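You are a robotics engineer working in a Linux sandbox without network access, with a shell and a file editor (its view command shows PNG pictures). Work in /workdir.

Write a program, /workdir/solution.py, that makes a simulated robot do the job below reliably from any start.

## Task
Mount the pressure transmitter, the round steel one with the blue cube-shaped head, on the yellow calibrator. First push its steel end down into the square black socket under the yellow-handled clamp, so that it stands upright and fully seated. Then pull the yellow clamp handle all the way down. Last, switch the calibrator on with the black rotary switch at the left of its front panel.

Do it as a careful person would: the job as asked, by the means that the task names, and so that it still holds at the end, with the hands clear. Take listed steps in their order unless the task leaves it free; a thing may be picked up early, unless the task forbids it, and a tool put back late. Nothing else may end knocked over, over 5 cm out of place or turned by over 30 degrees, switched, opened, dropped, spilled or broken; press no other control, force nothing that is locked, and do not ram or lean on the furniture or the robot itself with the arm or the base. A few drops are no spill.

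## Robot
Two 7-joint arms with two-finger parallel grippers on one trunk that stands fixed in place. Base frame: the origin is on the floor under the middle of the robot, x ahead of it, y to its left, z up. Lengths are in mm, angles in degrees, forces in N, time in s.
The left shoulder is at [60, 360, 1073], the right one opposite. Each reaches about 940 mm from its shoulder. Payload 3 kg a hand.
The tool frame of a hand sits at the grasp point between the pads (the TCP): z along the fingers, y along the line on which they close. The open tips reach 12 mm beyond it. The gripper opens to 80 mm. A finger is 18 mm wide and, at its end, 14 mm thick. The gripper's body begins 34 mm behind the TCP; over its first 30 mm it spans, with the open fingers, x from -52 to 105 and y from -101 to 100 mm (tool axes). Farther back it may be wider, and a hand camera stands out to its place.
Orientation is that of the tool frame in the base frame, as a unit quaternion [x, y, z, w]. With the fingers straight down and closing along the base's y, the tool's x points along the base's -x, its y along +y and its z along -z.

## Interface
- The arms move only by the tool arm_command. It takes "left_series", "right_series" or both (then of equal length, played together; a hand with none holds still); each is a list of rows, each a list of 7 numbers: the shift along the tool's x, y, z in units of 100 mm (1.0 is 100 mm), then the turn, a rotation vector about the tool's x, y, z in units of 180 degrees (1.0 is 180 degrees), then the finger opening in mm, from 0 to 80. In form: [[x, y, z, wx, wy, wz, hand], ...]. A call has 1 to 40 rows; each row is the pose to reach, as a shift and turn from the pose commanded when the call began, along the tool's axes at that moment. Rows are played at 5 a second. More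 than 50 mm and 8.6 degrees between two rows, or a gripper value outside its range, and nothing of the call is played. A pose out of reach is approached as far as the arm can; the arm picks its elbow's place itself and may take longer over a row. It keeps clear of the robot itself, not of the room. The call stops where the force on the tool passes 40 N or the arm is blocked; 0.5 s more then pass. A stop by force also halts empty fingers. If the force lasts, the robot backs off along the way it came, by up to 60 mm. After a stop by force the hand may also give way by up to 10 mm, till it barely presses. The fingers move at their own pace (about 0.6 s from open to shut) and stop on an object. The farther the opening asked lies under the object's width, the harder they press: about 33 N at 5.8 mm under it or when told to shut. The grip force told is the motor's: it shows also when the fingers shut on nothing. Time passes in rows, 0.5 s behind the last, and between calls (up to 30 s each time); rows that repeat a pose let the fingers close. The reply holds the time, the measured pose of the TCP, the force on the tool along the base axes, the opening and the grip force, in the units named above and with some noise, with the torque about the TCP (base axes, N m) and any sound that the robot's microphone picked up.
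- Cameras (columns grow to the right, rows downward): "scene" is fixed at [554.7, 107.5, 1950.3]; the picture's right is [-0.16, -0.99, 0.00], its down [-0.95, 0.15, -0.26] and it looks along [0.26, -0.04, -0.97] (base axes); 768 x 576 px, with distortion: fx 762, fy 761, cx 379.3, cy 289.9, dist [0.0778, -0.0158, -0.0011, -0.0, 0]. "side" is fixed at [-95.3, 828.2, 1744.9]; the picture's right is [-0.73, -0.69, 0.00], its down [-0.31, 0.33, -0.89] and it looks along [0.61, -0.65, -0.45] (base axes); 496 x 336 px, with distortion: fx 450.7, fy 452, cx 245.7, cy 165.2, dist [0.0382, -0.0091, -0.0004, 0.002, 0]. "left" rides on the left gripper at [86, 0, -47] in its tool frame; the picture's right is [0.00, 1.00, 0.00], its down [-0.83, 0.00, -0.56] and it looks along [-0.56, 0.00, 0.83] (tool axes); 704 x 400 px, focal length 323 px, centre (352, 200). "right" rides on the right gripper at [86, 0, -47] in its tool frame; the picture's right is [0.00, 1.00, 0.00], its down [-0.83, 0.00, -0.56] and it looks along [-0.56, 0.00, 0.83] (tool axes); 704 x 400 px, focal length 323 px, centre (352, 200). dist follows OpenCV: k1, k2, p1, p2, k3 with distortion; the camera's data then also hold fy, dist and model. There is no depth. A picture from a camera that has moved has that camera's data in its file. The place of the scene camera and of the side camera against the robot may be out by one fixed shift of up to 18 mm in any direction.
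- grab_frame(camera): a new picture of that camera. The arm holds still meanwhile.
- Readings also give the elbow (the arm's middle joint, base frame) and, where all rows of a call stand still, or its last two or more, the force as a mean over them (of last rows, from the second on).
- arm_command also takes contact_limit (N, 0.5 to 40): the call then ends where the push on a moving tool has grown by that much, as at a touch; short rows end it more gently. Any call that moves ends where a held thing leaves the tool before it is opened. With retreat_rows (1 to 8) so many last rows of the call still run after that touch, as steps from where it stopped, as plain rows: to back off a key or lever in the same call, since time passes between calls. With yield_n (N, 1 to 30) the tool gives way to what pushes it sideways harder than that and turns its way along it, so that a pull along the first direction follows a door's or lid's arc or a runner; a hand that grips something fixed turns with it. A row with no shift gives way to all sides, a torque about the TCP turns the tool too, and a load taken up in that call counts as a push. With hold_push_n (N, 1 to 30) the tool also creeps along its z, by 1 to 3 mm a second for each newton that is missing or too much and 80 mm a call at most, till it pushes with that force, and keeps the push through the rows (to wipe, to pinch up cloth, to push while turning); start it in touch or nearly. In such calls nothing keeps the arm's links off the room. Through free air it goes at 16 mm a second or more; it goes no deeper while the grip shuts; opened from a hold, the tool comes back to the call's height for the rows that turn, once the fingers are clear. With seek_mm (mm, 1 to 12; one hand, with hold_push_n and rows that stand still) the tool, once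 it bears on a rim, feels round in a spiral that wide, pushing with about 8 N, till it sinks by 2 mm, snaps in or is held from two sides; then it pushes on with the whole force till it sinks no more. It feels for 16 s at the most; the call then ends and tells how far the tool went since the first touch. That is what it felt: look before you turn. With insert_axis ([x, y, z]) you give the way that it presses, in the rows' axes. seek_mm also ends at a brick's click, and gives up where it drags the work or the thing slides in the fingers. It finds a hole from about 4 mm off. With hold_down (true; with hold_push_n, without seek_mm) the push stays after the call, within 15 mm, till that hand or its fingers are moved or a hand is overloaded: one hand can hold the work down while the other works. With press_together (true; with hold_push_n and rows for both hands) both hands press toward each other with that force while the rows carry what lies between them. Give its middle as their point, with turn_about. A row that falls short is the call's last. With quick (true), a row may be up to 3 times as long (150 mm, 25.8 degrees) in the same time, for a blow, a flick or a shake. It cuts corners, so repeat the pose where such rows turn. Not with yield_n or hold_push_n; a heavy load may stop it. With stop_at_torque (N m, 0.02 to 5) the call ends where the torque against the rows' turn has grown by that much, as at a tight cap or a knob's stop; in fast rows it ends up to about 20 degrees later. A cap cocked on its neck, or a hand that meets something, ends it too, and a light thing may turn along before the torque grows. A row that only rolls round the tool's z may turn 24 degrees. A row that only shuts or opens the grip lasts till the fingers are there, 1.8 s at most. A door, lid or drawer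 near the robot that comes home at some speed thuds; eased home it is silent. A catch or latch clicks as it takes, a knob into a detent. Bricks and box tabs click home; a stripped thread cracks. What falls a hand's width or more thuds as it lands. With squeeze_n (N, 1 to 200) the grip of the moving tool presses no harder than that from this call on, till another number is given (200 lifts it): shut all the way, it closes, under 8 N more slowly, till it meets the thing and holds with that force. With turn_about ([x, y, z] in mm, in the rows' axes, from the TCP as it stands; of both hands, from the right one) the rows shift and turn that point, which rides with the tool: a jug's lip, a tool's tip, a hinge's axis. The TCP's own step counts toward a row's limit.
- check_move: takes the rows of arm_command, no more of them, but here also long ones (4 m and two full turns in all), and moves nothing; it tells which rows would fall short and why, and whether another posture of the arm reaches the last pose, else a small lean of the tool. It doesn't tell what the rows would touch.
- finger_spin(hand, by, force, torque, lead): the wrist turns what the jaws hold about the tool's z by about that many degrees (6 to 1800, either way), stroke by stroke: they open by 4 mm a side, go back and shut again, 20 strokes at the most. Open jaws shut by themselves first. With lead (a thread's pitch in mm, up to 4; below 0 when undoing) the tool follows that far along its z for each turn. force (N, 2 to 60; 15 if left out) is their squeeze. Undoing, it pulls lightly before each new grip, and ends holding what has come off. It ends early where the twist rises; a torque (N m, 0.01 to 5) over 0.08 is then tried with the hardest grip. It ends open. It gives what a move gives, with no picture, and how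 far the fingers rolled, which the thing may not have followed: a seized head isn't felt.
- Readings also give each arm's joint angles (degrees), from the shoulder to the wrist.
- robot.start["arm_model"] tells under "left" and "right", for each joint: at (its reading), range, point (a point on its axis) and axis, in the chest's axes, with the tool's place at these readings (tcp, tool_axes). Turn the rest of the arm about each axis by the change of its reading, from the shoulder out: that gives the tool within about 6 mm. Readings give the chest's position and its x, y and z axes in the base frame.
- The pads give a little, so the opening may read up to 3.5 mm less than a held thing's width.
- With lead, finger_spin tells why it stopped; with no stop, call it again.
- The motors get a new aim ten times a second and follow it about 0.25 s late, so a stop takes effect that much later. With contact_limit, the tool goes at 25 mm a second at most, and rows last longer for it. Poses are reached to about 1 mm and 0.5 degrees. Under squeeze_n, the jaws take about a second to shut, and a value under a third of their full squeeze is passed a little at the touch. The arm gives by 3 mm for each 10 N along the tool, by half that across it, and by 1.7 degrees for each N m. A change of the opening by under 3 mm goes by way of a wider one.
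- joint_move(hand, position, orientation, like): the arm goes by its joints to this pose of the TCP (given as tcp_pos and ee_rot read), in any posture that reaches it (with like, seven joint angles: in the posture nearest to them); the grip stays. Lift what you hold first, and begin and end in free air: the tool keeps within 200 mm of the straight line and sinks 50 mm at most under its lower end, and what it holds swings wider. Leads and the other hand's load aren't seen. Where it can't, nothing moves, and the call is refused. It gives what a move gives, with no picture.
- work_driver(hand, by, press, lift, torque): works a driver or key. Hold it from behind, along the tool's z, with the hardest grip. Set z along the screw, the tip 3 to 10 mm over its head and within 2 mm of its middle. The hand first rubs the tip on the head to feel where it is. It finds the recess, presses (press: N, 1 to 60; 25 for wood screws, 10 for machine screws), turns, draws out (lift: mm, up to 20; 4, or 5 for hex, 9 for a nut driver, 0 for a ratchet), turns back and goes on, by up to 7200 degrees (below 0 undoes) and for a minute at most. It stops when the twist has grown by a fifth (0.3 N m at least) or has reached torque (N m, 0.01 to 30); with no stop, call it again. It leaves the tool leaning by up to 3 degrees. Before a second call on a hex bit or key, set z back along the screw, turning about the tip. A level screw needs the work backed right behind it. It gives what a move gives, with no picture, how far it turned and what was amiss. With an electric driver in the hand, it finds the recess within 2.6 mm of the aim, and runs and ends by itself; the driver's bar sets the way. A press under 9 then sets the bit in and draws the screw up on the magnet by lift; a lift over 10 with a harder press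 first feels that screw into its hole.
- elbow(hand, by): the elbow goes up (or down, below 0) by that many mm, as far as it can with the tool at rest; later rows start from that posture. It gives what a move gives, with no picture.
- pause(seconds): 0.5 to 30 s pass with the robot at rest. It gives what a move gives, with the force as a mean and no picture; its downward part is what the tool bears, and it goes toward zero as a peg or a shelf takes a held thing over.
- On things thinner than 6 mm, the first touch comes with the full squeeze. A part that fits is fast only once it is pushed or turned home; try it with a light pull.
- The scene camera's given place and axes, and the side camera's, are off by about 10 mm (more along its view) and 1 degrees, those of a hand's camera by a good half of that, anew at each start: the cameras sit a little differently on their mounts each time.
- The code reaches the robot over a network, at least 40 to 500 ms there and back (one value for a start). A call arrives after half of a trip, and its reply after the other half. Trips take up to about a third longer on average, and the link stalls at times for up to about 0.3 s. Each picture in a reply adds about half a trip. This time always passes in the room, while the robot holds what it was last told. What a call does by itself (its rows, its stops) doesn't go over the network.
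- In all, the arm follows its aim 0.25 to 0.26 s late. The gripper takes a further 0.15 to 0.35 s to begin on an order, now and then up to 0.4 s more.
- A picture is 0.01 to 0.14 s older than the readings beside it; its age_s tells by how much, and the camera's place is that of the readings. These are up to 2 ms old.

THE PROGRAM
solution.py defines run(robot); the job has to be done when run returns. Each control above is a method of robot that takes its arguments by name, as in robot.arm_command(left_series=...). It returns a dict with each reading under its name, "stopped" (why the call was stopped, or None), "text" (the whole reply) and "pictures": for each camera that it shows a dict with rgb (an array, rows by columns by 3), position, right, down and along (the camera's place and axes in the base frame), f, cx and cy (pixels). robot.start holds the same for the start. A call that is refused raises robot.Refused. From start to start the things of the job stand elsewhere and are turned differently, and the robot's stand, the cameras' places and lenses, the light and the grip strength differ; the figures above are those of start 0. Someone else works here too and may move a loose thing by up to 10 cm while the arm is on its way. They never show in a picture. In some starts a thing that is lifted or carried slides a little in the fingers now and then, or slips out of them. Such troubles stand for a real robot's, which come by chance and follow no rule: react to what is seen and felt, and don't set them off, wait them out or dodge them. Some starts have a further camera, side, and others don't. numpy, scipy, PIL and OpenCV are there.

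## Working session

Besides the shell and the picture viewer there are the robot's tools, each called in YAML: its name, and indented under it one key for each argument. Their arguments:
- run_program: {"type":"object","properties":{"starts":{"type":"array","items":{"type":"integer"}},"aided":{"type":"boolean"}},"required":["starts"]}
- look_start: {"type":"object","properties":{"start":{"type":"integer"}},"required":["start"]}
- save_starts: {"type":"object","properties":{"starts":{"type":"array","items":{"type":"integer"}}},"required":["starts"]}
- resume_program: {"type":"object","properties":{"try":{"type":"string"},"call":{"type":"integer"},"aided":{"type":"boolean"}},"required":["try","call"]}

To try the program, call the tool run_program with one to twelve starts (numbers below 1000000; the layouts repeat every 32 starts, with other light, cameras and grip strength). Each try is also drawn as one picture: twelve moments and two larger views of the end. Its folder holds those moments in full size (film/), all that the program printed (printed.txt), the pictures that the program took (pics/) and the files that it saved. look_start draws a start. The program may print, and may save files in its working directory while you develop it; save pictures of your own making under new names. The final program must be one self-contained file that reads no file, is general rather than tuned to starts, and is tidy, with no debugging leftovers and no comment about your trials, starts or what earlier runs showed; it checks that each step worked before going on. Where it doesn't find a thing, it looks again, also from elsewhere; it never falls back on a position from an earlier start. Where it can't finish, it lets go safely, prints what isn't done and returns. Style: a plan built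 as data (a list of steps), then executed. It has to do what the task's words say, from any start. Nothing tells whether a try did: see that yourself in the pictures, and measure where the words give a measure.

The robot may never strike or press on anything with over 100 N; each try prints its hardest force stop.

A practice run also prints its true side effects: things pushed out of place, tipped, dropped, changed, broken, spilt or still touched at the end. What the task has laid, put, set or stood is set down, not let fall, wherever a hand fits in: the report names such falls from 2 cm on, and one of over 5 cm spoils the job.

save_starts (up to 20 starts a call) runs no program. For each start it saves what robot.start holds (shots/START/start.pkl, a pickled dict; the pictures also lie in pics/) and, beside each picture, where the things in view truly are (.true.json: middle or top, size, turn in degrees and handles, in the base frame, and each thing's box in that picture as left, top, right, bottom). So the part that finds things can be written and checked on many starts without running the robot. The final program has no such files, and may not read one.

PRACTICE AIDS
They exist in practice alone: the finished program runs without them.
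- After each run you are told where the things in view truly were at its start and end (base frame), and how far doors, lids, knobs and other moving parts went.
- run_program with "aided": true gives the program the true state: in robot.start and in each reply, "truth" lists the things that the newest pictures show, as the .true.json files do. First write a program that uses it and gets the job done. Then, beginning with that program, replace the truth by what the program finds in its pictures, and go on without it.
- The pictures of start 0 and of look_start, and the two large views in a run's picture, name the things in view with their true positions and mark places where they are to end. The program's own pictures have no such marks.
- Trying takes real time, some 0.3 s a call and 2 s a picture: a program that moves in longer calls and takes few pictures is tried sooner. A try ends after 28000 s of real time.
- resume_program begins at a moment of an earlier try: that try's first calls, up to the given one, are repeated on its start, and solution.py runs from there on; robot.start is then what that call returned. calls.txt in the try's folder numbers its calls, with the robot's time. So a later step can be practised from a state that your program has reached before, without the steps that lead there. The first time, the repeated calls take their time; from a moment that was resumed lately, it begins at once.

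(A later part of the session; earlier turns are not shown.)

```bash
cd /workdir && cat src/a_geometry.py src/b_motion.py
```

```text
"""Mount the pressure transmitter on the yellow calibrator, clamp it and switch the calibrator on.

Lengths are in mm and angles in degrees. Poses are 4x4 matrices, in the rig frame unless named
otherwise: its origin lies on the bench under the middle of the socket, x points into the bench
(toward the calibrator), y to the left and z up.
"""
import contextlib
import itertools
from collections import namedtuple

import cv2
import numpy as np
from scipy import ndimage
from scipy.spatial import ConvexHull
from scipy.spatial.transform import Rotation
from scipy.stats import rankdata


class Trouble(Exception):
    """A step did not work out."""


# ---------------------------------------------------------------- geometry

X, Y, Z = np.eye(3)


def unit(v):
    return v / np.linalg.norm(v, axis=-1, keepdims=True)


def turn(axis, degrees):
    return Rotation.from_rotvec(np.radians(degrees) * np.asarray(axis)).as_matrix()


def pose(rotation=np.eye(3), position=(0, 0, 0)):
    frame = np.eye(4)
    frame[:3, :3], frame[:3, 3] = rotation, position
    return frame


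def camera_pose(picture):
    return pose(np.array([picture[axis] for axis in ("right", "down", "along")]).T, picture["position"])


def shifted(frame, shift):
    return pose(frame[:3, :3], frame[:3, 3] + shift)


def backed(tool, distance):
    """The tool pose drawn back along its fingers."""
    return shifted(tool, -distance * tool[:3, 2])


def place(frame, points):
    """Points of a frame, or of each frame of a stack, in the parent frame."""
    moved = np.asarray(points, float) @ np.swapaxes(frame[..., :3, :3], -1, -2)
    return moved + (frame[:, None, :3, 3] if frame.ndim == 3 else frame[:3, 3])


def attitude(heading, pitch, roll=0):
    """Tool orientation: the fingers lean by pitch from straight down toward the heading."""
    return turn(Z, heading) @ turn(Y, -pitch) @ np.diag([-1.0, 1.0, -1.0]) @ turn(Z, roll)


def apart(a, b):
    """Distance and angle between two poses, or between those of two stacks."""
    cosine = ((a[..., :3, :3] * b[..., :3, :3]).sum((-2, -1)) - 1) / 2
    return np.linalg.norm(a[..., :3, 3] - b[..., :3, 3], axis=-1), np.degrees(np.arccos(np.clip(cosine, -1, 1)))


def tilt(frame):
    return np.degrees(np.arccos(np.clip(frame[2, 2], -1, 1)))


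def heading_of(frame):
    return np.degrees(np.arctan2(frame[1, 0], frame[0, 0]))


def polyline(corners, mm=25, degrees=8):
    """Closely spaced poses along straight legs through the given ones."""
    poses = [corners[0]]
    for a, b in zip(corners, corners[1:]):
        twist = Rotation.from_matrix(a[:3, :3].T @ b[:3, :3]).as_rotvec()
        shift = b[:3, 3] - a[:3, 3]
        count = max(np.linalg.norm(shift) / mm, np.degrees(np.linalg.norm(twist)) / degrees, 1)
        parts = np.linspace(0, 1, int(np.ceil(count)) + 1)[1:]
        turns = Rotation.from_rotvec(parts[:, None] * twist).as_matrix()
        poses += [pose(a[:3, :3] @ r, a[:3, 3] + t * shift) for r, t in zip(turns, parts)]
    return np.array(poses)


def lattice(*axes):
    return np.stack(np.meshgrid(*axes, indexing="ij"), -1).reshape(-1, len(axes)).astype(float)


def shell(low, high, radius, step):
    """Spheres (x, y, z, radius) that line the inside of a box."""
    low, high = np.add(low, radius), np.subtract(high, radius)
    grid = lattice(*[np.linspace(a, b, int(np.ceil((b - a) / step)) + 1) for a, b in zip(low, high)])
    grid = grid[(np.isclose(grid, low) | np.isclose(grid, high)).any(1)]
    return np.c_[grid, np.full(len(grid), radius)]


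def box_gaps(points, boxes):
    """Distance from each point to the nearest box (low corner, high corner); below 0 inside."""
    points = np.asarray(points, np.float32)
    gaps = np.full(points.shape[:-1], 1e3, np.float32)
    columns = [np.ascontiguousarray(points[..., k]) for k in range(3)]
    for low, high in np.asarray(boxes, np.float32):
        x, y, z = [np.maximum(a - c, c - b) for c, a, b in zip(columns, low, high)]
        outside = np.sqrt(np.maximum(x, 0) ** 2 + np.maximum(y, 0) ** 2 + np.maximum(z, 0) ** 2)
        gaps = np.minimum(gaps, outside + np.minimum(np.maximum(np.maximum(x, y), z), 0))
    return gaps


def padded(box, margin):
    return np.subtract(box[0], margin), np.add(box[1], margin)


def bounds(frame, box):
    """The upright box around a box of another frame."""
    corners = place(frame, lattice(*zip(*box)))
    return corners.min(0), corners.max(0)


def clearance(frames, spheres, boxes):
    """For each frame, the least gap between the spheres that it carries and the boxes."""
    return (box_gaps(place(np.asarray(frames), spheres[:, :3]), boxes) - spheres[:, 3]).min(-1)


# ---------------------------------------------------------------- the workplace

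BENCH_HEIGHT = 850
BENCH = ((-225, -460, -850), (450, 2000, 0))
PLATE = ((-50, -49, 0), (97, 49, 12))
SOCKET = ((-32, -28, 12), (32, 28, 32))
CASE = ((140, -109, 0), (325, 109, 150))
POSTS = [((57, 15, 12), (83, 26, 166)), ((57, -26, 12), (83, -15, 166))]
FIXTURES = [
    PLATE, SOCKET, CASE, *POSTS,
    ((59, -37, 125), (81, 37, 164)),          # bolts of the clamp
    ((135, 104, 0), (165, 116, 156)),         # corner guards
    ((135, -116, 0), (165, -104, 156)),
    ((222, -75, 0), (240, 75, 194)),          # carrying handle
    ((114, -83, 35), (140, -53, 65)),         # pressure dial
    ((118, 8, 22), (140, 40, 36)),            # plugs
    ((133, 195, 0), (335, 443, 139)),         # the next instrument, its button and its clamp
    ((122, 222, 22), (140, 258, 58)),
    ((-42, 215, 0), (108, 415, 12)),
    ((-20, 255, 0), (70, 405, 30)),
    ((25, 255, 0), (75, 330, 60)),
    ((62, 303, 0), (105, 377, 120)),
    ((20, 326, 100), (108, 354, 325)),
    ((-40, 495, 0), (140, 640, 32)),          # the instrument beyond it
    ((30, 520, 0), (125, 640, 370)),
    ((20, 660, 0), (340, 950, 230)),
    ((60, -390, 0), (240, -203, 115)),        # logger station
    ((-35, -330, 0), (70, -225, 42)),
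]
LEADS = ((30, -65, 0), (140, 50, 45))
ROOM = [
    BENCH,
    ((-270, -1200, -850), (500, -445, 1500)),  # cabinet
    ((380, -900, 0), (700, 2000, 1500)),       # back wall
    ((185, -450, 650), (450, 2000, 1500)),     # shelf
]
WORK_AREA = ((-235, -440), (200, 520))
LOGGER = ((-12, -22, 0), (12, 22, 80))        # a loose data logger as blue as the transmitter's head

SEAT, RIM = PLATE[1][2], SOCKET[1][2]
PIVOT = np.array([70.0, 0, 153])
LEVER_SWING = 85
HANDLE, HANDLE_AXIS = np.array([76.0, 0, 334]), unit(np.array([0.17, 0, 1]))
LEVER = [((53, -12, 140), (81, 12, 253)), ((13, -10, 205), (92, 10, 232)), ((58, -6, 250), (76, 6, 294))]
HANDLE_BOX = ((58, -12, 290), (96, 12, 373))
SWITCH, SWITCH_FACE = np.array([140.0, 75, 45]), 115

# The transmitter's own frame has its origin under the foot, z along it and x toward the gland.
HEAD_WIDTH, HEAD_BOTTOM, BODY_RADIUS, CENTRE = 30, 66, 20, np.array([0, 0, 48.0])
TRANSMITTER = np.array([[0, 0, 20, 20], [0, 0, 48, 17], [0, 0, 80, 22]]
                       + [[17 * np.cos(a), 17 * np.sin(a), 4, 4] for a in np.arange(8) * np.pi / 4])


def lowest(frames):
    """The height of the transmitter's lowest point in a pose, or in each of a stack."""
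    return (place(frames, TRANSMITTER[:, :3])[..., 2] - TRANSMITTER[:, 3]).min(-1)


def lever_at(degrees):
    """How the clamp's lever is displaced when it is pulled down by so much."""
    rotation = turn(Y, -degrees)
    return pose(rotation, PIVOT - rotation @ PIVOT)


# ---------------------------------------------------------------- the robot's shape

CAMERA = pose(np.array([[0, 1, 0], [-0.8273, 0, -0.5617], [-0.5617, 0, 0.8273]]).T, (86, 0, -47))
PALM = np.vstack([
    shell((-20, -101, -108), (20, 101, -35), 7, 16),
    shell((-52, -18, -82), (-28, 18, -46), 3, 15),
    [[x, y, z, 8] for x, z in ((90, -57), (98, -69), (86, -76), (78, -66)) for y in (-7, 7)],
    [[30 + 12 * k, 0, -95 + 5 * k, 6] for k in range(5)],
    [[0, 0, -95, 33], [0, 0, -135, 48], [0, 0, -170, 46], [0, 0, -210, 48], [0, 0, -250, 48],
     [-48, -48, -128, 20], [-30, -65, -128, 18], [-65, -30, -128, 18], [0, 60, -120, 12], [0, 88, -112, 12]],
])
TRUNK = np.array([[-170, 0, z, 60] for z in range(750, 1500, 80)] + [[-130, 0, 1550, 120]]
                 + [[60, y, z, 95] for y in (-360, 360) for z in (800, 900)], float)


def finger(opening, side):
    y = opening / 2
    return np.vstack([shell((-9, y, -9), (9, y + 14, 12), 2, 10),
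                      shell((-10, y + 8, -22), (10, y + 19, -9), 2, 12),
                      shell((-10.5, y + 8, -35), (10.5, y + 24, -22), 2, 12)]) * [1, side, 1, 1]


def hand(opening, slimmer=0):
    return np.vstack([PALM, *(finger(opening, side) - (0, 0, 0, slimmer) for side in (1, -1))])


class Chain:
    """Kinematics of one arm in the base frame, for many postures at once."""

    LINK_RADII = np.array([70] * 6 + [75, 65, 60, 55, 55, 55, 58, 45, 40])
    STRAIGHT_ELBOW = 27

    def __init__(self, start, side):
        model = start["arm_model"][side]
        axes, origin = np.array(start["chest axes"]).T, np.array(start["chest position"])
        self.zero = np.array(model["at"])
        self.low, self.high = np.array(model["range"], float).T
        self.points = np.array(model["point"]) @ axes.T + origin
        self.axes = unit(np.array(model["axis"]) @ axes.T)
        self.skews = np.array([np.cross(np.eye(3), axis) for axis in self.axes])
        self.tool = pose(Rotation.from_matrix(axes @ np.array(model["tool_axes"]).T).as_matrix(),
                         axes @ model["tcp"] + origin)
        self.shoulder = self.points[1]

    def forward(self, joints):
        """Tool poses, and a point on and the direction of each joint's axis."""
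        angles = np.radians(joints - self.zero)[..., None, None]
        turns = np.eye(3) + np.sin(angles) * self.skews + (1 - np.cos(angles)) * (self.skews @ self.skews)
        frames = np.tile(np.eye(4), (len(joints), 1, 1))
        points, axes = np.zeros((2, len(joints), 7, 3))
        for k in range(7):
            points[:, k] = frames[:, :3, :3] @ self.points[k] + frames[:, :3, 3]
            axes[:, k] = frames[:, :3, :3] @ self.axes[k]
            frames[:, :3, :3] = frames[:, :3, :3] @ turns[:, k]
            frames[:, :3, 3] = points[:, k] - frames[:, :3, :3] @ self.points[k]
        return frames @ self.tool, points, axes

    def solve(self, goals, joints, rounds, ease=0):
        """Damped least squares toward the goals; ease draws the joints away from their limits."""
        middle, half = (self.low + self.high) / 2, (self.high - self.low) / 2
        for left in range(rounds, -1, -1):
            tools, points, axes = self.forward(joints)
            twist = Rotation.from_matrix(goals[:, :3, :3] @ tools[:, :3, :3].transpose(0, 2, 1)).as_rotvec()
            error = np.c_[goals[:, :3, 3] - tools[:, :3, 3], 300 * twist]
            if not left:
                return joints, np.linalg.norm(error, axis=1) < 1.5
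            columns = np.concatenate([np.cross(axes, tools[:, None, :3, 3] - points), 300 * axes], 2)
            jacobian = columns.transpose(0, 2, 1)
            inverse = columns @ np.linalg.inv(jacobian @ columns + 40 * np.eye(6))
            step = np.degrees((inverse @ error[..., None])[..., 0])
            if ease and left > 5:
                spread = (joints - middle) / half
                pull = -ease * (4 * spread ** 3 + spread * [0.3, 0, 1.5, 0, 0.3, 0, 0.3])
                step += pull - (inverse @ (jacobian @ pull[..., None]))[..., 0]
            step *= 20 / np.maximum(np.abs(step).max(1, keepdims=True), 20)
            joints = np.clip(joints + step, self.low + 1, self.high - 1)

    def postures(self, goals):
        """Postures that reach the goals, and the index of the goal that each one reaches."""
        wrists = lattice((0, -80, 80), (-150, -45, 60))
        index = np.repeat(np.arange(len(goals)), len(wrists))
        way = goals[index, :3, 3] - self.shoulder
        seeds = np.tile([0.0, 25, 0, 85, 0, 60, 0], (len(index), 1))
        seeds[:, 0] = np.degrees(np.arctan2(way[:, 1], way[:, 0])) * self.axes[0, 2]
        seeds[:, [4, 6]] = np.tile(wrists, (len(goals), 1))
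        joints, reached = self.solve(goals[index], seeds, 40, ease=6)
        joints, index = joints[reached], index[reached]
        distinct = np.unique(np.c_[index, np.round(joints / 20)], axis=0, return_index=True)[1]
        return joints[distinct], index[distinct]

    def slack(self, joints):
        """Degrees left to the nearest joint limit or to the fully stretched arm."""
        to_limit = np.minimum(joints - self.low, self.high - joints).min(-1)
        return np.minimum(to_limit, 0.7 * (joints[..., 3] - self.STRAIGHT_ELBOW))

    def links(self, joints):
        """Centres of the spheres that stand for the upper arm and the forearm."""
        _, points, axes = self.forward(joints)
        shoulder, upper, elbow, wrist = (points[:, k] for k in (0, 2, 3, 4))
        parts = np.linspace(0, 1, 6)[:, None, None]
        bulge = wrist + 70 * axes[:, 5] + np.array([0, 0.25, 0.45])[:, None, None] * (elbow - wrist)
        centres = [shoulder + parts * (upper - shoulder), elbow + parts * (wrist - elbow), bulge]
        return np.concatenate(centres).transpose(1, 0, 2)


# ---------------------------------------------------------------- moving the arms

Stroke = namedtuple("Stroke", "cost poses gap detail")     # a path of the tool and its least clearance
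Choice = namedtuple("Choice", "score arm joints stroke")   # who plays it, from which posture

LEAST_GAP, LEAST_SLACK = 6, 6
JOINT_STEP = np.array([30, 30, 40, 35, 50, 50, 70])
HAND_BULK = np.array([[0, 0, -60, 115], [0, 0, -170, 55], [0, 0, -250, 50]], float)


class Cell:
    """The robot and what is known of the things around it."""

    def __init__(self, robot):
        self.robot, self.reading = robot, robot.start
        self.rig = None
        self.lever_angle = 0
        self.transmitter = self.logger = None
        self.clutter = []
        self.arms = [Arm(self, side) for side in ("left", "right")]

    def to_rig(self, frames):
        return np.linalg.inv(self.rig) @ frames

    def obstacles(self, lever=True, transmitter=True, clutter=True, tight=0):
        """Boxes around all things; tight trims them, most of all the clutter's heights, which are upper bounds."""
        boxes = [padded(box, -tight) if tight else box for box in ROOM + FIXTURES]
        if clutter:
            boxes += [padded(box, (-tight, -tight, -3 * tight)) for box in self.clutter]
        if lever:
            boxes += [bounds(lever_at(self.lever_angle), box) for box in [*LEVER, HANDLE_BOX]]
        if self.logger is not None:
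            boxes += [bounds(self.logger, padded(LOGGER, 3))]
        if transmitter and self.transmitter is not None:
            centres = place(self.transmitter, TRANSMITTER[:3, :3])
            boxes += [padded((centre, centre), radius) for centre, radius in zip(centres, TRANSMITTER[:3, 3])]
        return boxes


class Arm:
    def __init__(self, cell, side):
< truncated lines 342-463 >
...k
        return best

    # -- acting

    def note(self, reply):
        self.cell.reading = reply
        self.sounds += "".join(line for line in reply["text"].splitlines() if line.startswith("heard"))
        if reply["stopped"] or "out of reach" in reply["text"]:
            self.aim = self.reported()
            return False
        return True

    def travel(self, goal, target=None):
        """Take the empty hand to a posture, and with a target exactly to that pose."""
        if np.abs(goal - self.read("joint angles")).max() < 2:
            return
        postures = self.route(goal)
        if postures is None:
            raise Trouble(f"the {self.side} arm has no free way")
        tools = self.chain.forward(postures)[0]
        if target is not None:
            tools[-1] = self.cell.rig @ target
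        for k, (posture, tool) in enumerate(zip(postures, tools), 1):
            try:
                reply = self.cell.robot.joint_move(
                    hand=self.side, position=tool[:3, 3].tolist(), like=posture.tolist(),
                    orientation=Rotation.from_matrix(tool[:3, :3]).as_quat().tolist())
            except self.cell.robot.Refused as refusal:
                if k == len(postures):
                    raise Trouble(f"the {self.side} arm cannot get there: {refusal}")
                continue
            self.aim = tool
            if not self.note(reply):
                raise Trouble(f"the {self.side} arm was stopped on its way")

    def begin(self, choice, opening):
        """Go to where the chosen stroke starts."""
        self.travel(choice.joints, choice.stroke.poses[0])
        self.grip(opening)

    def send(self, aims, **options):
        """Play base frame poses as rows; False if that ended early."""
        for first in range(0, len(aims), 40):
            part = np.array(aims[first:first + 40])
            moves = np.linalg.inv(self.aim) @ part
            rows = np.c_[moves[:, :3, 3] / 100, Rotation.from_matrix(moves[:, :3, :3]).as_rotvec() / np.pi,
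                         np.full(len(part), self.opening)]
            try:
                reply = self.cell.robot.arm_command(**{f"{self.side}_series": rows.tolist()}, **options)
            except self.cell.robot.Refused as refusal:
                raise Trouble(f"the {self.side} arm refused a move: {refusal}")
            self.aim = part[-1]
            if not self.note(reply):
                return False
        return True

    def go(self, *poses, mm=25, dwell=1, **options):
        """Move the tool along straight legs through the poses; False if it ended early."""
        aims = polyline([self.aim] + [shifted(self.cell.rig @ p, -self.offset) for p in poses], mm)
        return self.send([*aims[1:], *[aims[-1]] * dwell], **options)

    def move(self, *poses, **options):
        if not self.go(*poses, **options):
            raise Trouble(f"the {self.side} hand was stopped: {self.cell.reading['stopped'] or 'out of reach'}")

    def settle(self, target, within=0.9):
        """Take out what a move has left over, in free air."""
        for _ in range(4):
            distance, angle = apart(self.tool(), target)
            if distance < within and angle < 0.6 * within:
                break
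            self.aim = self.reported()
            self.move(target, mm=5, dwell=2)

    def grip(self, opening):
        if opening != self.opening:
            self.opening = opening
            self.send([self.aim] * 4)

    def retreat(self):
        """Draw the open hand out from among the things by the freest straight way."""
        now, boxes, shape = self.tool(), self.cell.obstacles(), hand(self.opening)
        ways = unit(lattice((0, 1), (0, 1), (0, 1))[1:] @ [-X, Z, -now[:3, 2]])
        paths = [[shifted(now, distance * way) for distance in range(0, 131, 10)] for way in ways]
        gaps = np.minimum([clearance(path, shape, boxes) for path in paths], 40)
        if gaps[0, 0] < 40 or now[2, 3] < 200:
            self.go(paths[np.argmax(gaps.mean(1) + 3 * gaps.min(1) + 5 * ways[:, 2])][-1], contact_limit=10)


# ---------------------------------------------------------------- the strokes of the job

Transfer = namedtuple("Transfer", "grip goal carry")

APPROACH, HOVER = 75, RIM + 15
GRASP_OPENINGS = (60, 55, 50)
GRASPING_HAND = hand(min(GRASP_OPENINGS), slimmer=3)
PITCHES = (-30, -15, 0, 15, 25, 35, 42, 48, 55, 62)
FACES, TWISTS = range(0, 360, 90), (0, -15, 15)
# Grasps in the transmitter's frame: twist against the face, face, pitch, height, distance short of the axis
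UPRIGHT_GRASPS = lattice(TWISTS, FACES, PITCHES, (84, 88), (0,))
FALLEN_GRASPS = lattice(TWISTS, FACES, (*range(-120, -44, 15), 42, 48, 55, 62, 75, 90, 105), (82,), (4, 8, 12))
BODY_GRASPS = lattice((0,), range(0, 360, 15), (*range(-135, -59, 15), *range(60, 136, 15)), (12, 28, 44), (6,))
SEATS = [(0, pose(turn(Z, yaw), SEAT * Z)) for yaw in range(0, 360, 15)]
CAGE_OPENING, HANDLE_OPENING = 28, 64
SWITCH_OVERLAP = 12
# Attitudes in which the hand fits in front of the panel: which finger pushes, heading, pitch, roll
SWITCH_ATTITUDES = [(-1, -6, 72, 48), (-1, -3, 62, 51), (-1, -32, 26, -58), (1, -48, 75, -75)]


def look_strokes(target, heading, elevation, distance, boxes):
    """Poses from which the hand's camera sees the target, the nearer to the wish the cheaper."""
    strokes = []
    for swing, dip, far in lattice((0, -15, 15, -30, 30, -50, 50), (0, -15, 12), (1, 1.2, 1.5)):
        tool = pose(attitude(heading + swing, 56 - elevation - dip))
        camera = tool @ CAMERA
        tool = shifted(tool, target - camera[:3, 3] - far * distance * camera[:3, 2])
        cost = 0.15 * abs(swing) + 0.2 * abs(dip) + 15 * (far - 1)
        strokes.append(Stroke(cost, tool[None], clearance([tool], hand(80), boxes)[0] - 25, None))
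    return strokes


def grip_on(face, pitch, height, short):
    """The tool's pose in the frame of the transmitter that it holds."""
    return backed(pose(attitude(face, pitch), height * Z), short)


def grip_cost(face, pitch, height, short):
    """Best is a full grip on the head's plain faces, with the hand leaning as it has to at the socket."""
    if height < HEAD_BOTTOM:
        return 18 + 0.15 * abs(height - CENTRE[2]) + 0.05 * abs(abs(pitch) - 90)
    return min(0.15 * abs(pitch - 40), 12) + 6 * (face % 180 != 0) + 0.9 * abs(height - 84) + 0.6 * short


def usable(arm, tools, boxes):
    """Which tool poses are in reach and free to be approached."""
    _, first, back = np.unique(tools.round(2) + 0.0, axis=0, return_index=True, return_inverse=True)
    free = np.ones(len(first), bool)
    for distance in np.linspace(0, APPROACH, 4):
        free[free] = clearance(tools[first][free] @ pose(position=-distance * Z), GRASPING_HAND, boxes) >= LEAST_GAP
    free[free] = arm.reaches(tools[first][free], boxes)
    return free[back.ravel()]


def widest_opening(cell, tool):
    """How far there is room to open the fingers on the straight way to or from this grasp."""
    way, boxes = polyline([tool, backed(tool, APPROACH)]), cell.obstacles(transmitter=False)
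    gaps = np.minimum([clearance(way, hand(opening, slimmer=3), boxes).min() for opening in GRASP_OPENINGS], LEAST_GAP)
    return GRASP_OPENINGS[np.argmax(gaps > gaps.max() - 0.5)]


def grasps(arm, boxes):
    """(cost, tool pose, grip) for taking the transmitter; shutting fingers turn its head square to themselves."""
    if arm.load is not None:
        return [(0, arm.tool(), np.linalg.inv(arm.load))]
    source = arm.cell.transmitter
    options = [BODY_GRASPS] + [UPRIGHT_GRASPS] * bool(tilt(source) < 60) + [FALLEN_GRASPS] * bool(tilt(source) > 30)
    found = [(grip_cost(*grip) + 0.23 * abs(twist), source @ pose(turn(Z, twist)) @ grip_on(*grip), grip_on(*grip))
             for twist, *grip in np.concatenate(options)]
    good = itertools.compress(found, usable(arm, np.array([tool for _, tool, _ in found]), boxes))
    return sorted(good, key=lambda grasp: grasp[0])[:60]


def hovering(tool, load=np.eye(4)):
    """The tool pose, straight above this one, at which the load clears the socket."""
    return shifted(tool, max(HOVER - lowest(tool @ load), 0) * Z)


def carry_routes(start, end):
    """Ways for the tool from over the grasp to over the goal: the low and short ones first."""
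    yield 0, [start, end]
    for extra, rise in ((1, 0), (3, 60)):
        height = max(start[2, 3], end[2, 3]) + rise
        raised = shifted(start, (height - start[2, 3]) * Z)
        yield extra, [raised, shifted(end, (height - end[2, 3]) * Z), end]
        for front in (-75, -125):
            before = shifted(end, (front - end[0, 3], 0, 0))
            entry = [shifted(before, (height - end[2, 3]) * Z), before, end]
            yield extra, [raised, *entry]
            if raised[0, 3] > front:
                yield extra, [raised, shifted(raised, (front - raised[0, 3], 0, 0)), *entry]


def transfer_strokes(arm, starts, goals, boxes):
    """Ways for the arm to bring the transmitter from one of the grasps to one of the (cost, pose) goals."""
    if not starts or not goals:
        return []
    (grasp_costs, tools, grips), (goal_costs, rests) = map(np.array, zip(*starts)), map(np.array, zip(*goals))
    first, last = np.indices((len(starts), len(goals))).reshape(2, -1)
    ends = rests[last] @ grips[first]
    turns = apart(tools[first], ends)[1]
    costs = grasp_costs[first] + goal_costs[last] + 0.015 * turns + 3 * np.abs(ends[:, 0, 1])
    ranked = np.argsort(np.minimum(rankdata(costs), 3 * rankdata(turns)))
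    ranked = ranked[clearance(ends[ranked], GRASPING_HAND[::8], [BENCH]) > 0][:1500]
    approach = APPROACH if arm.load is None else 0
    strokes = []
    for k in ranked[usable(arm, ends[ranked], boxes)][:90]:
        start, grip, goal, end = tools[first[k]], grips[first[k]], rests[last[k]], ends[k]
        load = np.linalg.inv(grip)
        spheres = np.c_[place(load, TRANSMITTER[:, :3]), TRANSMITTER[:, 3]]
        in_and_out = np.r_[polyline([backed(start, approach), start]), polyline([end, backed(end, APPROACH)])]
        limit = min(clearance(in_and_out, GRASPING_HAND, boxes).min(), 20)
        found = []
        for extra, carry in carry_routes(hovering(start, load), hovering(end, load)):
            gap = min(limit, clearance(polyline([start, *carry]), hand(2 * BODY_RADIUS, slimmer=3), boxes).min(),
                      clearance(polyline(carry, 12)[1:], spheres, boxes).min() + 3)
            found.append((gap - extra, gap, extra, carry))
            if gap >= limit:
                break
        _, gap, extra, carry = max(found, key=lambda entry: entry[0])
        poses = polyline([backed(start, approach), start, *carry, end, backed(end, APPROACH)], 40, 15)
        strokes.append(Stroke(costs[k] + extra, poses, gap, Transfer(grip, goal, carry)))
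    return strokes


def free_spots(boxes):
    """Places on the bench in front of the socket, the freest first."""
    spots = lattice((-105, -150), range(-100, 201, 50), (0,))
    room = box_gaps(spots + 30 * Z, [box for box in boxes if box is not BENCH])
    return spots[np.argsort(-np.minimum(room, 75) + 0.05 * np.abs(spots[:, 1] - 60))[:5]]


def stopovers(arms, boxes, lean):
    """(cost, pose) for standing or laying the transmitter down; cheap if an arm can go on from there to the socket."""
    height = BODY_RADIUS if lean else CENTRE[2]
    rests = np.array([pose(turn(Z, yaw) @ turn(Y, lean), spot + height * Z) @ pose(position=-CENTRE)
                      for spot in free_spots(boxes) for yaw in range(0, 360, 30)])
    rests = rests[clearance(rests, TRANSMITTER, [box for box in boxes if box is not BENCH]) > 15]
    costs = np.full(len(rests), 20.0)
    for arm, pitch in itertools.product(arms, PITCHES):
        grip = (0, pitch, 84, 8 if lean else 0)
        if len(rests) and usable(arm, np.array([seat @ grip_on(*grip) for _, seat in SEATS]), boxes).any():
            good = usable(arm, rests @ grip_on(*grip), boxes)
            costs[good] = np.minimum(costs[good], grip_cost(*grip))
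    return [(8 + cost + 3 * (roll % 90 != 0), rest @ pose(turn(Z, roll)))
            for cost, rest in zip(costs, rests) for roll in (range(0, 360, 30) if lean else (0, 180))]


def cage(grasp, degrees):
    """The tool pose around the clamp's handle when that is pulled down by so much."""
    first, last, sign = grasp
    lever = lever_at(degrees)
    along = unit(first + (last - first) * min(degrees / LEVER_SWING, 1))
    across = sign * unit(np.cross(along, lever[:3, :3] @ HANDLE_AXIS))
    return pose(np.c_[np.cross(across, along), across, along], place(lever, HANDLE - 5 * HANDLE_AXIS))


def clamp_strokes(start, boxes):
    """Ways to take the handle loosely between the fingers, from the side, and to lead it down."""
    angles = np.linspace(start, LEVER_SWING + 4, 10)
    levers = np.array([lever_at(angle) for angle in angles])
    shape = hand(HANDLE_OPENING)
    strokes = []
    for heading, pitch, swing, end_pitch, sign in lattice((-75, -60, -45, 45, 60, 75), (60, 75, 88), (0, 15),
                                                          (45, 60, 75), (1, -1)):
        grasp = (attitude(heading, pitch)[:, 2], attitude(heading + swing * np.sign(heading), end_pitch)[:, 2], sign)
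        arc = np.array([cage(grasp, angle) for angle in angles])
        squareness = np.abs((arc[:, :3, 1] * levers[:, :3, 0]).sum(1)).min()
        if squareness > 0.6:
            poses = np.array([backed(arc[0], 90), backed(arc[0], 45), *arc, backed(arc[-1], 45), backed(arc[-1], 90)])
            gap = min(clearance(poses, shape, boxes).min(), clearance(np.linalg.inv(levers) @ arc, PALM, LEVER).min())
            strokes.append(Stroke(8 * (1 - squareness), poses, gap, grasp))
    return strokes


def switch_strokes(boxes):
    """Ways to push the upper end of the switch's bar to the right with one fingertip."""
    strokes = []
    shape = hand(80)
    for rank, (side, *angles) in enumerate(SWITCH_ATTITUDES):
        rotation = attitude(*angles)
        tip = lattice(range(-9, 10), side * np.arange(40, 55), range(-9, 13)) @ rotation.T
        depth = SWITCH_FACE + SWITCH_OVERLAP - tip[:, 0].max()
        tip = tip[tip[:, 0] + depth >= SWITCH_FACE + 2]
        corner = tip[np.argmin(tip @ [0, 0.82, 0.57])]
        origin = pose(rotation, (depth, *(SWITCH - corner)[1:]))
        beside = 15 + corner[1] - tip[:, 1].min()
        push = [shifted(origin, (0, y, z)) for y, z in ((beside, 4), (8, 4.5), (2, 6), (-6, 6))]
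        out = shifted(push[2], -(SWITCH_OVERLAP + 8) * X)
        fingertip = (shape[:, 2] > -12) & (side * shape[:, 1] > 0)
        for extra, way in enumerate((rotation[:, 2], unit(rotation[:, 2] + X), X)):
            entry = [shifted(push[0], -distance * way) for distance in (90, 30)]
            poses = polyline([*entry, *push, push[2], out, entry[0]], 15)
            gap = clearance(poses, shape[~fingertip], boxes).min()
            strokes.append(Stroke(0.5 * rank + extra, poses, gap, (entry, push, out)))
    return strokes
```

```bash
cd /workdir && sed -n 40,170p src/b_motion.py
```

```text
class Arm:
    def __init__(self, cell, side):
        self.cell, self.side = cell, side
        self.chain = Chain(cell.robot.start, side)
        self.aim = self.reported()      # the pose last commanded, base frame
        self.offset = np.zeros(3)       # where the tool is by its camera, less where it reads
        mount = np.linalg.inv(self.aim) @ camera_pose(cell.robot.start["pictures"][side])
        self.mount = mount if apart(mount, CAMERA)[0] > 2 else CAMERA   # less than that is the readings' own error
        self.opening = 80
        self.load = None                # the transmitter's pose in the tool frame while it is held
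        self.sounds = ""

    def read(self, name):
        return np.array(self.cell.reading[f"{self.side}_{name}"], float)

    def reported(self):
        return pose(Rotation.from_quat(self.read("ee_rot")).as_matrix(), self.read("tcp_pos"))

    def tool(self):
        return self.cell.to_rig(shifted(self.reported(), self.offset))

    def force(self):
        return self.read("ft_force") @ self.cell.rig[:3, :3]

    def width(self):
        return float(self.read("gripper_width"))

    def holds(self):
        return self.load is not None and self.width() > HEAD_WIDTH - 6

    def lowered_to(self, level):
        """The tool pose, straight down from here, at which the load reaches down to this level."""
        return shifted(self.tool(), (level - lowest(self.tool() @ self.load)) * Z)

    # -- planning

    def bulk(self, joints):
        """Centres and radii of spheres around the arm and its hand, base frame."""
        around_hand = place(self.chain.forward(joints)[0], HAND_BULK[:, :3])
        return (np.concatenate([self.chain.links(joints), around_hand], 1),
                np.r_[Chain.LINK_RADII, HAND_BULK[:, 3]])

    def present_bulk(self):
        centres, radii = self.bulk(self.read("joint angles")[None])
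        return centres[0], radii

    def link_gaps(self, joints, boxes):
        """Clearance of the links from the boxes, and of the whole arm from the rest of the robot."""
        other = next(arm for arm in self.cell.arms if arm is not self)
        centres, radii = self.bulk(joints)
        links = len(Chain.LINK_RADII)
        gaps = box_gaps(place(np.linalg.inv(self.cell.rig), centres[:, :links]), boxes) - radii[:links]
        theirs, their_radii = other.present_bulk()
        theirs, their_radii = np.r_[theirs, TRUNK[:, :3]], np.r_[their_radii, TRUNK[:, 3]]
        between = np.linalg.norm(centres[:, 3:, None] - theirs, axis=-1) - radii[3:, None] - their_radii
        folded = np.linalg.norm(centres[:, links:, None] - centres[:, None, :6], axis=-1)
        folded -= radii[links:, None] + radii[:6]
        return np.min([gaps.min(1), between.min((1, 2)), folded.min((1, 2))], 0)

    def reaches(self, poses, boxes):
        """Which of the poses the arm reaches with something to spare."""
        if not len(poses):
            return np.zeros(0, bool)
        joints, index = self.chain.postures(self.cell.rig @ np.array(poses))
        good = (self.chain.slack(joints) > LEAST_SLACK) & (self.link_gaps(joints, boxes) > LEAST_GAP)
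        return np.isin(np.arange(len(poses)), index[good])

    def best(self, strokes, boxes, from_here=False):
        """The stroke and the first posture with the most to spare all along the way, or None."""
        strokes = [stroke for stroke in strokes if stroke.gap >= LEAST_GAP]
        if not strokes:
            return None
        length = max(len(stroke.poses) for stroke in strokes)
        paths = self.cell.rig @ np.array([s.poses[np.minimum(np.arange(length), len(s.poses) - 1)] for s in strokes])
        here = np.tile(self.read("joint angles"), (len(paths), 1)), np.arange(len(paths))
        first, index = here if from_here else self.chain.postures(paths[:, 0])
        joints, slack, room = first, np.full(len(index), 20.0), np.full(len(index), 40.0)
        for k in range(length):
            if not len(index):
                return None
            joints, reached = self.chain.solve(paths[index, k], joints, 4)
            slack = np.minimum(slack, self.chain.slack(joints))
            room = np.minimum(room, self.link_gaps(joints, boxes))
            good = reached & (slack > LEAST_SLACK) & (room > LEAST_GAP)
            first, index, joints, slack, room = (a[good] for a in (first, index, joints, slack, room))
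        if not len(index):
            return None
        merit = np.array([min(stroke.gap, 20) - stroke.cost for stroke in strokes])
        distance = np.abs(first - self.read("joint angles")).sum(1)
        score = merit[index] + 0.6 * slack + 0.3 * room - 0.006 * distance
        k = np.argmax(score)
        return Choice(score[k], self, first[k], strokes[index[k]])

    def route(self, goal):
        """Postures that lead to the goal through free air, or None."""
        boxes, shape = self.cell.obstacles(), hand(self.opening)

        def steps(corners, size):
            counts = [int(np.ceil(np.max(np.abs(b - a) / size))) + 1 for a, b in zip(corners, corners[1:])]
            return np.vstack([np.linspace(a, b, n)[1:] for a, b, n in zip(corners, corners[1:], counts)])

        def gap(joints):
            tools = self.cell.to_rig(self.chain.forward(joints)[0])
            return min(clearance(tools, shape, boxes).min(), self.link_gaps(joints, boxes).min() + 25)

        now = self.read("joint angles")
        ends = np.array([now, goal])
        wanted = min(gap(ends) - 4, 40)
        random = np.random.default_rng(0)
        lifted = self.chain.forward(ends)[0]
        detours = []
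        for lift in ((-40, 0, 40), (-90, 0, 60), (-60, 0, 160), (-170, 0, 120), (-150, 0, 300)):
            raised = np.array([shifted(tool, self.cell.rig[:3, :3] @ lift) for tool in lifted])
            a, b = self.chain.solve(raised, ends, 20)[0]
            detours += [[a], [b], [(a + b) / 2], [a, b]]
            detours += [[a, np.clip((a + b) / 2 + noise, self.chain.low + 10, self.chain.high - 10), b]
                        for noise in random.normal(0, 25, (8, 7))]
        best, widest = None, min(gap(now[None]) - 2, LEAST_GAP)
        for vias in [[]] + sorted(detours, key=len):
            found = gap(steps([now, *vias, goal], JOINT_STEP / 10))
            if found > widest:
                best, widest = steps([now, *vias, goal], JOINT_STEP), found
                if found >= wanted:
                    break
        return best

    # -- acting

    def note(self, reply):
```

```bash
cd /workdir && cat src/d_eyes.py
```

```text
# ---------------------------------------------------------------- finding things

CAMERAS = ("left", "right", "scene", "side")
RIG_DOUBT = (20, 20, 2, 0.02, 0.02, 3)
HAND_CAMERA_DOUBT, FIXED_CAMERA_DOUBT = (5, 5, 8, 0.45, 0.45, 0.45), (13, 13, 17, 0.7, 0.7, 0.7)
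DRIFT = np.r_[0.2, 0.2, 0.2, 0, 0, 0.03, np.repeat([(0.1, 0.03)] * 4, 3)]
CASE_TOP = np.array([230.0, 0, 150])
RIG_PATTERN = [     # points, what they look like, weight
    (lattice((160, 195, 270, 305), (-90, -45, 0, 45, 90), (150,)), YELLOW, 1.0),
    (np.r_[lattice((110, 350), (-80, 0, 80), (150,)), lattice((170, 290), (-140, 140), (150,))], YELLOW, -0.5),
    (np.r_[lattice((-28, 28), (-15, 15), (32,)), lattice((-15, 15), (-24, 24), (32,))], BLACK, 1.5),
    (lattice((-42, 0, 45), (-40, 40), (12,)), BLACK, -0.7),
    (np.r_[lattice((-70,), (-30, 30), (0,)), lattice((-30, 20), (-75, 75), (0,))], BLACK, -0.7),
]
STANDING_DOUBT, FALLEN_DOUBT, HELD_DOUBT = (5, 5, 1, 0.2, 0.2, 8), (4, 4, 4, 6, 6, 10), (4, 1.5, 4, 1.5, 5, 5)
LOGGER_DOUBT = (6, 6, 0.5, 0.2, 0.2, 10)
ROLLS = np.array([pose(turn(Z, roll)) for roll in range(0, 360, 15)])
QUARTERS = ROLLS[::6]
LIKELY, CERTAIN = 0.5, 0.72


def blobs(mask, least):
    """Centre pixels and areas of a mask's patches, the largest first."""
    cleaned = cv2.morphologyEx(np.uint8(mask > 0.5), cv2.MORPH_OPEN, np.ones((3, 3)))
    _, _, stats, centres = cv2.connectedComponentsWithStats(cleaned)
    areas = stats[:, cv2.CC_STAT_AREA]
    return [(centres[k], areas[k]) for k in 1 + np.argsort(-areas[1:]) if areas[k] >= least]


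def at_height(view, camera, pixel, height):
    """Where a pixel's ray from this camera pose meets a level, and how far off that is."""
    ray = camera[:3, :3] @ view.rays(pixel[None])[0]
    distance = (height - camera[2, 3]) / (ray[2] or 1e-9)
    return camera[:3, 3] + distance * ray, distance


def rig_guesses(view):
    """Rough poses of the rig in the base frame, from its yellow case and black socket."""
    smooth = [cv2.GaussianBlur(mask, (0, 0), 2) for mask in view.masks]
    turned = np.array([pose(turn(Z, yaw)) @ pose(position=-CASE_TOP) for yaw in range(0, 360, 4)])
    shifts = lattice(range(-100, 101, 10), range(-100, 101, 10), (0,))
    guesses = []
    for pixel, _ in blobs(view.masks[YELLOW], 300)[:3]:
        top, distance = at_height(view, view.given, pixel, BENCH_HEIGHT + CASE_TOP[2])
        if 0 < distance < 2500:
            frames = np.repeat(turned, len(shifts), 0)
            frames[:, :3, 3] += top + np.tile(shifts, (len(turned), 1))
            seen = np.linalg.inv(view.given) @ frames
            scores = sum(weight * view.spot(seen, points, smooth[colour]) for points, colour, weight in RIG_PATTERN)
            for _ in range(3):
                best = np.argmax(scores)
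                guesses.append((scores[best], frames[best]))
                scores[np.linalg.norm(frames[:, :3, 3] - frames[best, :3, 3], axis=1) < 35] = -9
    return [frame for score, frame in sorted(guesses, key=lambda guess: -guess[0])[:4] if score > 0.4]


def resting_poses(middle):
    """The ways in which the transmitter can stand, lean or lie with the middle of its head at this point."""
    frames = np.array([pose(turn(Z, yaw) @ turn(Y, lean) @ turn(Z, roll), middle) @ pose(position=-HEAD_MIDDLE)
                       for lean in range(0, 136, 15) for yaw in range(0, 360, 15) for roll in range(0, 360, 90)])
    ground = lowest(frames)
    unrest = np.abs(ground - RIM / 2)
    return frames[unrest < max(RIM / 2 + 12, unrest.min() + 1)]


def stood_up(frame):
    """The nearest pose in which the transmitter stands on the bench, in the socket or on its rim."""
    level = min((0, SEAT, RIM), key=lambda height: abs(frame[2, 3] - height))
    return pose(turn(Z, heading_of(frame)), (*place(frame, HEAD_MIDDLE)[:2], level))


class Eyes:
    """Keeps the estimates of the rig's pose and of each camera's mounting error, and finds things."""

    def __init__(self, cell):
        self.cell = cell
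        self.anchor = self.state = self.cover = None

    # -- pictures

    def view(self, camera, reply):
        if camera in CAMERAS[:2]:
            return View(camera, reply["pictures"][camera], opening=self.cell.reading[f"{camera}_gripper_width"])
        return View(camera, reply["pictures"][camera], arms=[arm.present_bulk() for arm in self.cell.arms])

    def grab(self, camera):
        return self.view(camera, self.cell.robot.grab_frame(camera=camera))

    def look(self, arm):
        """A new picture from a hand, which also corrects the estimates."""
        view = self.grab(arm.side)
        arm.offset = (view.given @ np.linalg.inv(arm.mount))[:3, 3] - arm.reported()[:3, 3]
        if arm.load is not None:
            self.cell.transmitter = arm.tool() @ arm.load
        self.register(view)
        return view

    def overviews(self):
        """A new picture from the camera overhead, if the rig can be made out in it."""
        view = self.grab("scene")
        return [view] if self.register(view) else []

    def bodies(self, view, state=None, transmitter=True):
        """The rig, then the fingers if it is a hand's picture, then the other known things."""
        state = self.state if state is None else state
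        number = CAMERAS.index(view.camera)
        correction = np.linalg.inv(nudged(np.eye(4), state[6:].reshape(-1, 6)[number]))
        rig = correction @ np.linalg.inv(view.given) @ nudged(self.anchor, state[:6])
        bodies = [Body(rig, RIG_SOLIDS)]
        if view.fingers:
            bodies.append(Body(correction @ np.linalg.inv(self.cell.arms[number].mount), view.fingers))
        elif self.cell.rig is not None:
            bodies.append(Body(correction @ np.linalg.inv(view.given), view.arms))
        bodies.append(Body(rig @ lever_at(self.cell.lever_angle), LEVER_SOLIDS))
        if self.cell.logger is not None:
            bodies.append(Body(rig @ self.cell.logger, LOGGER_SOLIDS))
        if transmitter and self.cell.transmitter is not None:
            bodies.append(Body(rig @ self.cell.transmitter, TRANSMITTER_SOLIDS))
        return bodies

    # -- the rig

    def match(self, view, k=0, looseness=0):
        """Fit the estimates to the outline of the view's k-th body; looseness lets them change more."""
        def shown(state):
            bodies = self.bodies(view, state)
            return [(view, bodies.pop(k), bodies)]

        return fit(self.state, self.cover + np.diag((looseness * DRIFT) ** 2), shown)

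    def adopt(self, found, least):
        """Take a fit over if it found at least this share of the outline."""
        if found.share > least:
            self.state, self.cover = found.state, found.cover
            self.cell.rig = nudged(self.anchor, self.state[:6])
        return found.share > least

    def register(self, view):
        """Correct the estimates by the fingers' outline and then the rig's; False if that was not found."""
        self.cover = self.cover + np.diag(DRIFT ** 2)
        if view.fingers:
            self.adopt(self.match(view, 1), 0.55)
        if self.adopt(self.match(view), 0.55):
            return True
        loose = self.match(view, looseness=12)
        return loose.count > 60 and self.adopt(loose, 0.75)

    def is_sure(self):
        return self.cell.rig is not None and np.trace(self.cover[:3, :3]) < 3 ** 2

    def find_rig(self, view):
        """Start the estimates afresh from this picture; False if it does not show the calibrator."""
        doubt = np.concatenate([RIG_DOUBT] + [HAND_CAMERA_DOUBT] * 2 + [FIXED_CAMERA_DOUBT] * 2)
        self.state, self.cover = np.zeros(len(doubt)), np.diag(doubt ** 2)
        tried = []
        for self.anchor in rig_guesses(view):
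            found = self.match(view)
            if found.share > 0.55 and found.count > (150 if view.fingers else 50):
                tried.append((found.share * found.count, self.anchor, found))
        if not tried:
            return False
        _, self.anchor, found = max(tried, key=lambda entry: entry[0])
        return self.adopt(found, 0.55)

    # -- the loose things

    def free_range(self, view, rays):
        """How far along each ray a new blue thing would show; against the logger it would not show at all."""
        bodies = self.bodies(view, transmitter=False)
        free = view.shows(view.project(1000 * rays))
        if self.cell.logger is not None:
            free &= np.isinf(first_hits(rays, [Body(bodies[-1].frame, LOGGER_HALO)]))
        return np.where(free, first_hits(rays, bodies), 0)

    def blue_places(self, views, spread):
        """Places over the bench that look blue from all sides about so far around, the bluest first."""
        step = 5
        axes = [*map(np.arange, *WORK_AREA, (step, step)), np.arange(0, 135, step)]
        voxels = lattice(*axes)
        seen = [place(self.bodies(view)[0].frame, voxels) for view in views]
        some = np.any([view.sample(view.masks[BLUE], view.project(points)) > 0.5
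                       for view, points in zip(views, seen)], 0)
        some[some] = box_gaps(voxels[some], FIXTURES) > 0
        total = count = 0
        for view, points in zip(views, seen):
            blue, black = (view.sample(mask, view.project(points[some])) for mask in view.masks[[BLUE, BLACK]])
            shown = self.free_range(view, unit(points[some])) > np.linalg.norm(points[some], axis=1)
            total, count = total + shown * (blue - 0.5 * (1 - blue) * (1 - black)), count + shown
        votes = np.zeros(len(voxels))
        votes[some] = np.maximum(total / np.maximum(count, 2), 0)
        votes = ndimage.gaussian_filter(votes.reshape([*map(len, axes)]), np.divide(spread, step), mode="constant")
        votes = votes.ravel()
        while votes.max() > 0.06:
            middle = voxels[np.argmax(votes)]
            votes[np.linalg.norm(voxels - middle, axis=1) < 28] = 0
            yield middle

    def refine(self, views, guess, doubt, axes=np.eye(3), solids=TRANSMITTER_SOLIDS):
        """Fit a thing's outline; the doubt is along and about these axes, through its head."""
        about = pose(axes, place(guess, HEAD_MIDDLE))
        scenes = [(view, self.bodies(view, transmitter=False)) for view in views]

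        def frame(state):
            return nudged(about, state) @ np.linalg.inv(about) @ guess

        def shown(state):
            return [(view, Body(bodies[0].frame @ frame(state), solids), bodies) for view, bodies in scenes]

        found = fit(np.zeros(6), np.diag(np.square(doubt, dtype=float)), shown)
        return frame(found.state), found.share

    def find_logger(self, views):
        """The pose of the blue logger, or None."""
        for middle in itertools.islice(self.blue_places(views, (7, 9, 18)), 2):
            fits = [self.refine(views, pose(turn(Z, yaw), middle * (1, 1, 0)), LOGGER_DOUBT, solids=LOGGER_SOLIDS)
                    for yaw in range(0, 180, 45)]
            frame, share = max(fits, key=lambda found: found[1])
            if share > 0.55:
                return frame
        return None

    def likeness(self, views, frames):
        """How well poses that share the place of the head explain the pictures' colours; 1 is perfect."""
        total, weight = np.zeros(len(frames)), 0
        disc = lattice(range(-90, 91, 3), range(-90, 91, 3))
        disc = disc[np.hypot(*disc.T) < 91]
        for view in views:
            seen = self.bodies(view)[0].frame @ frames
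            middle = place(seen[0], HEAD_MIDDLE)
            across = unit(np.cross(middle, Y))
            points = middle + disc @ [across, np.cross(across, unit(middle))]
            pixels, rays = view.project(points), unit(points)
            limit = self.free_range(view, rays)
            entries = ray_entries(Body(seen, TRANSMITTER_CORE), rays)
            part = np.where(entries.min(0) < limit, entries.argmin(0), 3)
            blue, black, bench = (view.sample(mask, pixels) for mask in (*view.masks[[BLUE, BLACK]], view.bench))
            around = (np.hypot(*disc.T) < 36) & (limit > np.linalg.norm(middle))
            evidence = np.array([2 * blue - 1, 4 * black - 2, 0.1 - 0.25 * bench - blue, -blue * around])
            total += np.maximum(evidence[part, np.arange(len(disc))].sum(1) / 150, -0.2)
            weight += around[np.hypot(*disc.T) < 20].mean()
        return total / max(weight, 0.6)

    def at_rest(self, views, guess):
        """The transmitter's pose near the guess, exactly upright if it stands, and how well that fits."""
        frame = guess
        if tilt(guess) > 1:
            frame, share = self.refine(views, guess, FALLEN_DOUBT, guess[:3, :3])
        if tilt(frame) < 5:
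            frame, share = self.refine(views, stood_up(frame), STANDING_DOUBT)
        return frame, max((share + self.likeness(views, frame @ QUARTERS).max()) / 2, share - 0.15)

    def follow(self, view, guess):
        """The pose of the transmitter if it rests near the guess, else None; one picture tells depth least well."""
        away = unit((guess - self.cell.to_rig(view.given))[:3, 3] * (1, 1, 0))
        fits = [self.at_rest([view], shifted(guess, depth * away)) for depth in (0, -18, 18, -36, 36)]
        frame, merit = max(fits, key=lambda found: found[1] + 0.05 * (found is fits[0]))
        return frame if merit > LIKELY else None

    def held(self, view, tool, guess):
        """The pose of the transmitter between the fingers, where it can swing and slide down, or None."""
        across = tool[:3, 1]
        forward = unit(np.cross(across, guess[:3, 2]))
        axes = np.c_[forward, across, np.cross(forward, across)]
        head = pose(position=place(guess, HEAD_MIDDLE))
        fits = []
        for swing, drop in lattice((0, -12, 12), (0, 7, 14, 21)):
            slid = shifted(head @ pose(turn(across, swing)) @ np.linalg.inv(head) @ guess, -drop * Z)
            fits.append(self.refine([view], slid, HELD_DOUBT, axes))
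            if fits[-1][1] > CERTAIN:
                break
        frame, share = max(fits, key=lambda found: found[1])
        return frame if share > LIKELY else None

    def guesses(self, views):
        """Rough poses of the transmitter at each blue place: upright first, then the likeliest others."""
        for middle in itertools.islice(self.blue_places(views, (9, 9, 11)), 5):
            frames = resting_poses(middle)
            scores = self.likeness(views, frames)
            leads = [stood_up(frames[0])] if frames[0, 2, 2] > 0.99 else []
            while len(leads) < 4 and scores.max() > 0.1:
                leads.append(frames[np.argmax(scores)])
                scores[frames[:, :3, 2] @ leads[-1][:3, 2] > 0.92] = 0
            for rolled in (lead @ ROLLS for lead in leads):
                yield rolled[np.argmax(self.likeness(views, rolled))]

    def search(self, views):
        """The transmitter's pose, wherever on the bench it stands, leans or lies, or None."""
        best, best_merit = None, LIKELY
        for guess in self.guesses(views):
            frame, merit = self.at_rest(views, guess)
            if merit > best_merit:
                best, best_merit = frame, merit
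            if merit > CERTAIN:
                break
        return None if best is None else best @ QUARTERS[np.argmax(self.likeness(views, best @ QUARTERS))]

    def find_things(self, views):
        """Look for the blue logger and then for the transmitter; False if that is not found."""
        self.cell.logger = self.cell.transmitter = None
        self.cell.logger = self.find_logger(views)
        self.cell.transmitter = self.search(views)
        return self.cell.transmitter is not None

    def clutter(self, views):
        """Boxes around whatever stands loose on the bench: what no picture shows to be empty."""
        step, levels = 8, np.arange(4, 100, 10)
        axes = [np.arange(low + 14, high, step) for low, high in zip(*WORK_AREA)]
        shape = len(axes[0]), len(axes[1]), len(levels)
        voxels = lattice(*axes, levels)
        empty, seen = np.zeros(len(voxels), bool), np.zeros(len(voxels), int)
        for view in views:
            bodies = self.bodies(view)
            points = place(bodies[0].frame, voxels)
            pixels = view.project(points)
            clear = view.shows(pixels) & ~empty
            clear[clear] = np.isinf(first_hits(unit(points[clear]), bodies))
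            bare = cv2.morphologyEx(view.bench, cv2.MORPH_CLOSE, np.ones((3, 3)))
            empty[clear] = view.sample(bare, pixels[clear]) > 0.9
            seen += clear
        heights = 10 * np.cumprod(~empty.reshape(shape), 2).sum(2)
        ground = voxels.reshape(*shape, 3)[:, :, 0]
        known = self.cell.obstacles(lever=False, clutter=False)[1:] + [LEADS]
        loose = (heights >= 20) & (seen.reshape(shape)[..., :2].max(2) >= 2) & (box_gaps(ground, known) > 12)
        boxes = []
        for tall, share in ((loose, 25), (loose & (heights > 60), 80)):
            labels, count = ndimage.label(ndimage.binary_opening(tall, np.ones((2, 2))))
            for patch in (labels == k for k in range(1, count + 1)):
                low, high = padded((ground[patch].min(0), ground[patch].max(0)), step / 2)
                boxes.append(((*low[:2], 0), (*high[:2], max(np.percentile(heights[patch], share), 60))))
        return boxes

    # -- the clamp and the switch

    def dial(self, view, frames, stripe, beside, image):
        """For each frame of the rig, how far a stripe in plain sight outshines both of its sides."""
        rig, *others = self.bodies(view)
        frames = rig.frame @ frames
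        middles = place(frames, stripe.mean(0, keepdims=True))[:, 0]
        sides = np.maximum(*[view.spot(frames, stripe + sign * beside, image) for sign in (1, -1)])
        in_sight = view.shows(view.project(middles)) & ~hidden(middles, others[:1])
        return (view.spot(frames, stripe, image) - sides) * in_sight

    def lever_angle(self, view):
        """How far the clamp's handle is pulled down, or None if the picture does not show it."""
        angles = np.arange(-2, LEVER_SWING + 8, 0.5)
        stripe = HANDLE + lattice(range(-28, 29, 4)) * HANDLE_AXIS
        stripe = np.r_[stripe - 6 * X, stripe + 6 * X]
        scores = self.dial(view, np.array([lever_at(angle) for angle in angles]), stripe, 22 * X, view.masks[YELLOW])
        return float(np.median(angles[scores > scores.max() - 0.1])) if scores.max() > 0.75 else None

    def switch_angle(self, view):
        """How far the switch's white mark leans to the right, or None if the picture does not show it."""
        bodies = self.bodies(view)
        face = lattice((SWITCH_FACE,), SWITCH[1] + np.arange(-16, 17, 8), SWITCH[2] + np.arange(-8, 17, 8))
        if hidden(place(bodies[0].frame, face), bodies).any():
            return None
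        marks = lattice(range(-45, 46, 5), range(-2, 3), range(-2, 3))
        frames = np.array([pose(turn(X, angle), (SWITCH_FACE, SWITCH[1] + y, SWITCH[2] + z)) for angle, y, z in marks])
        scores = self.dial(view, frames, lattice((0,), (0,), range(3, 11)), 3 * Y, view.light)
        return marks[np.argmax(scores), 0] if scores.max() > 0.2 else None
```

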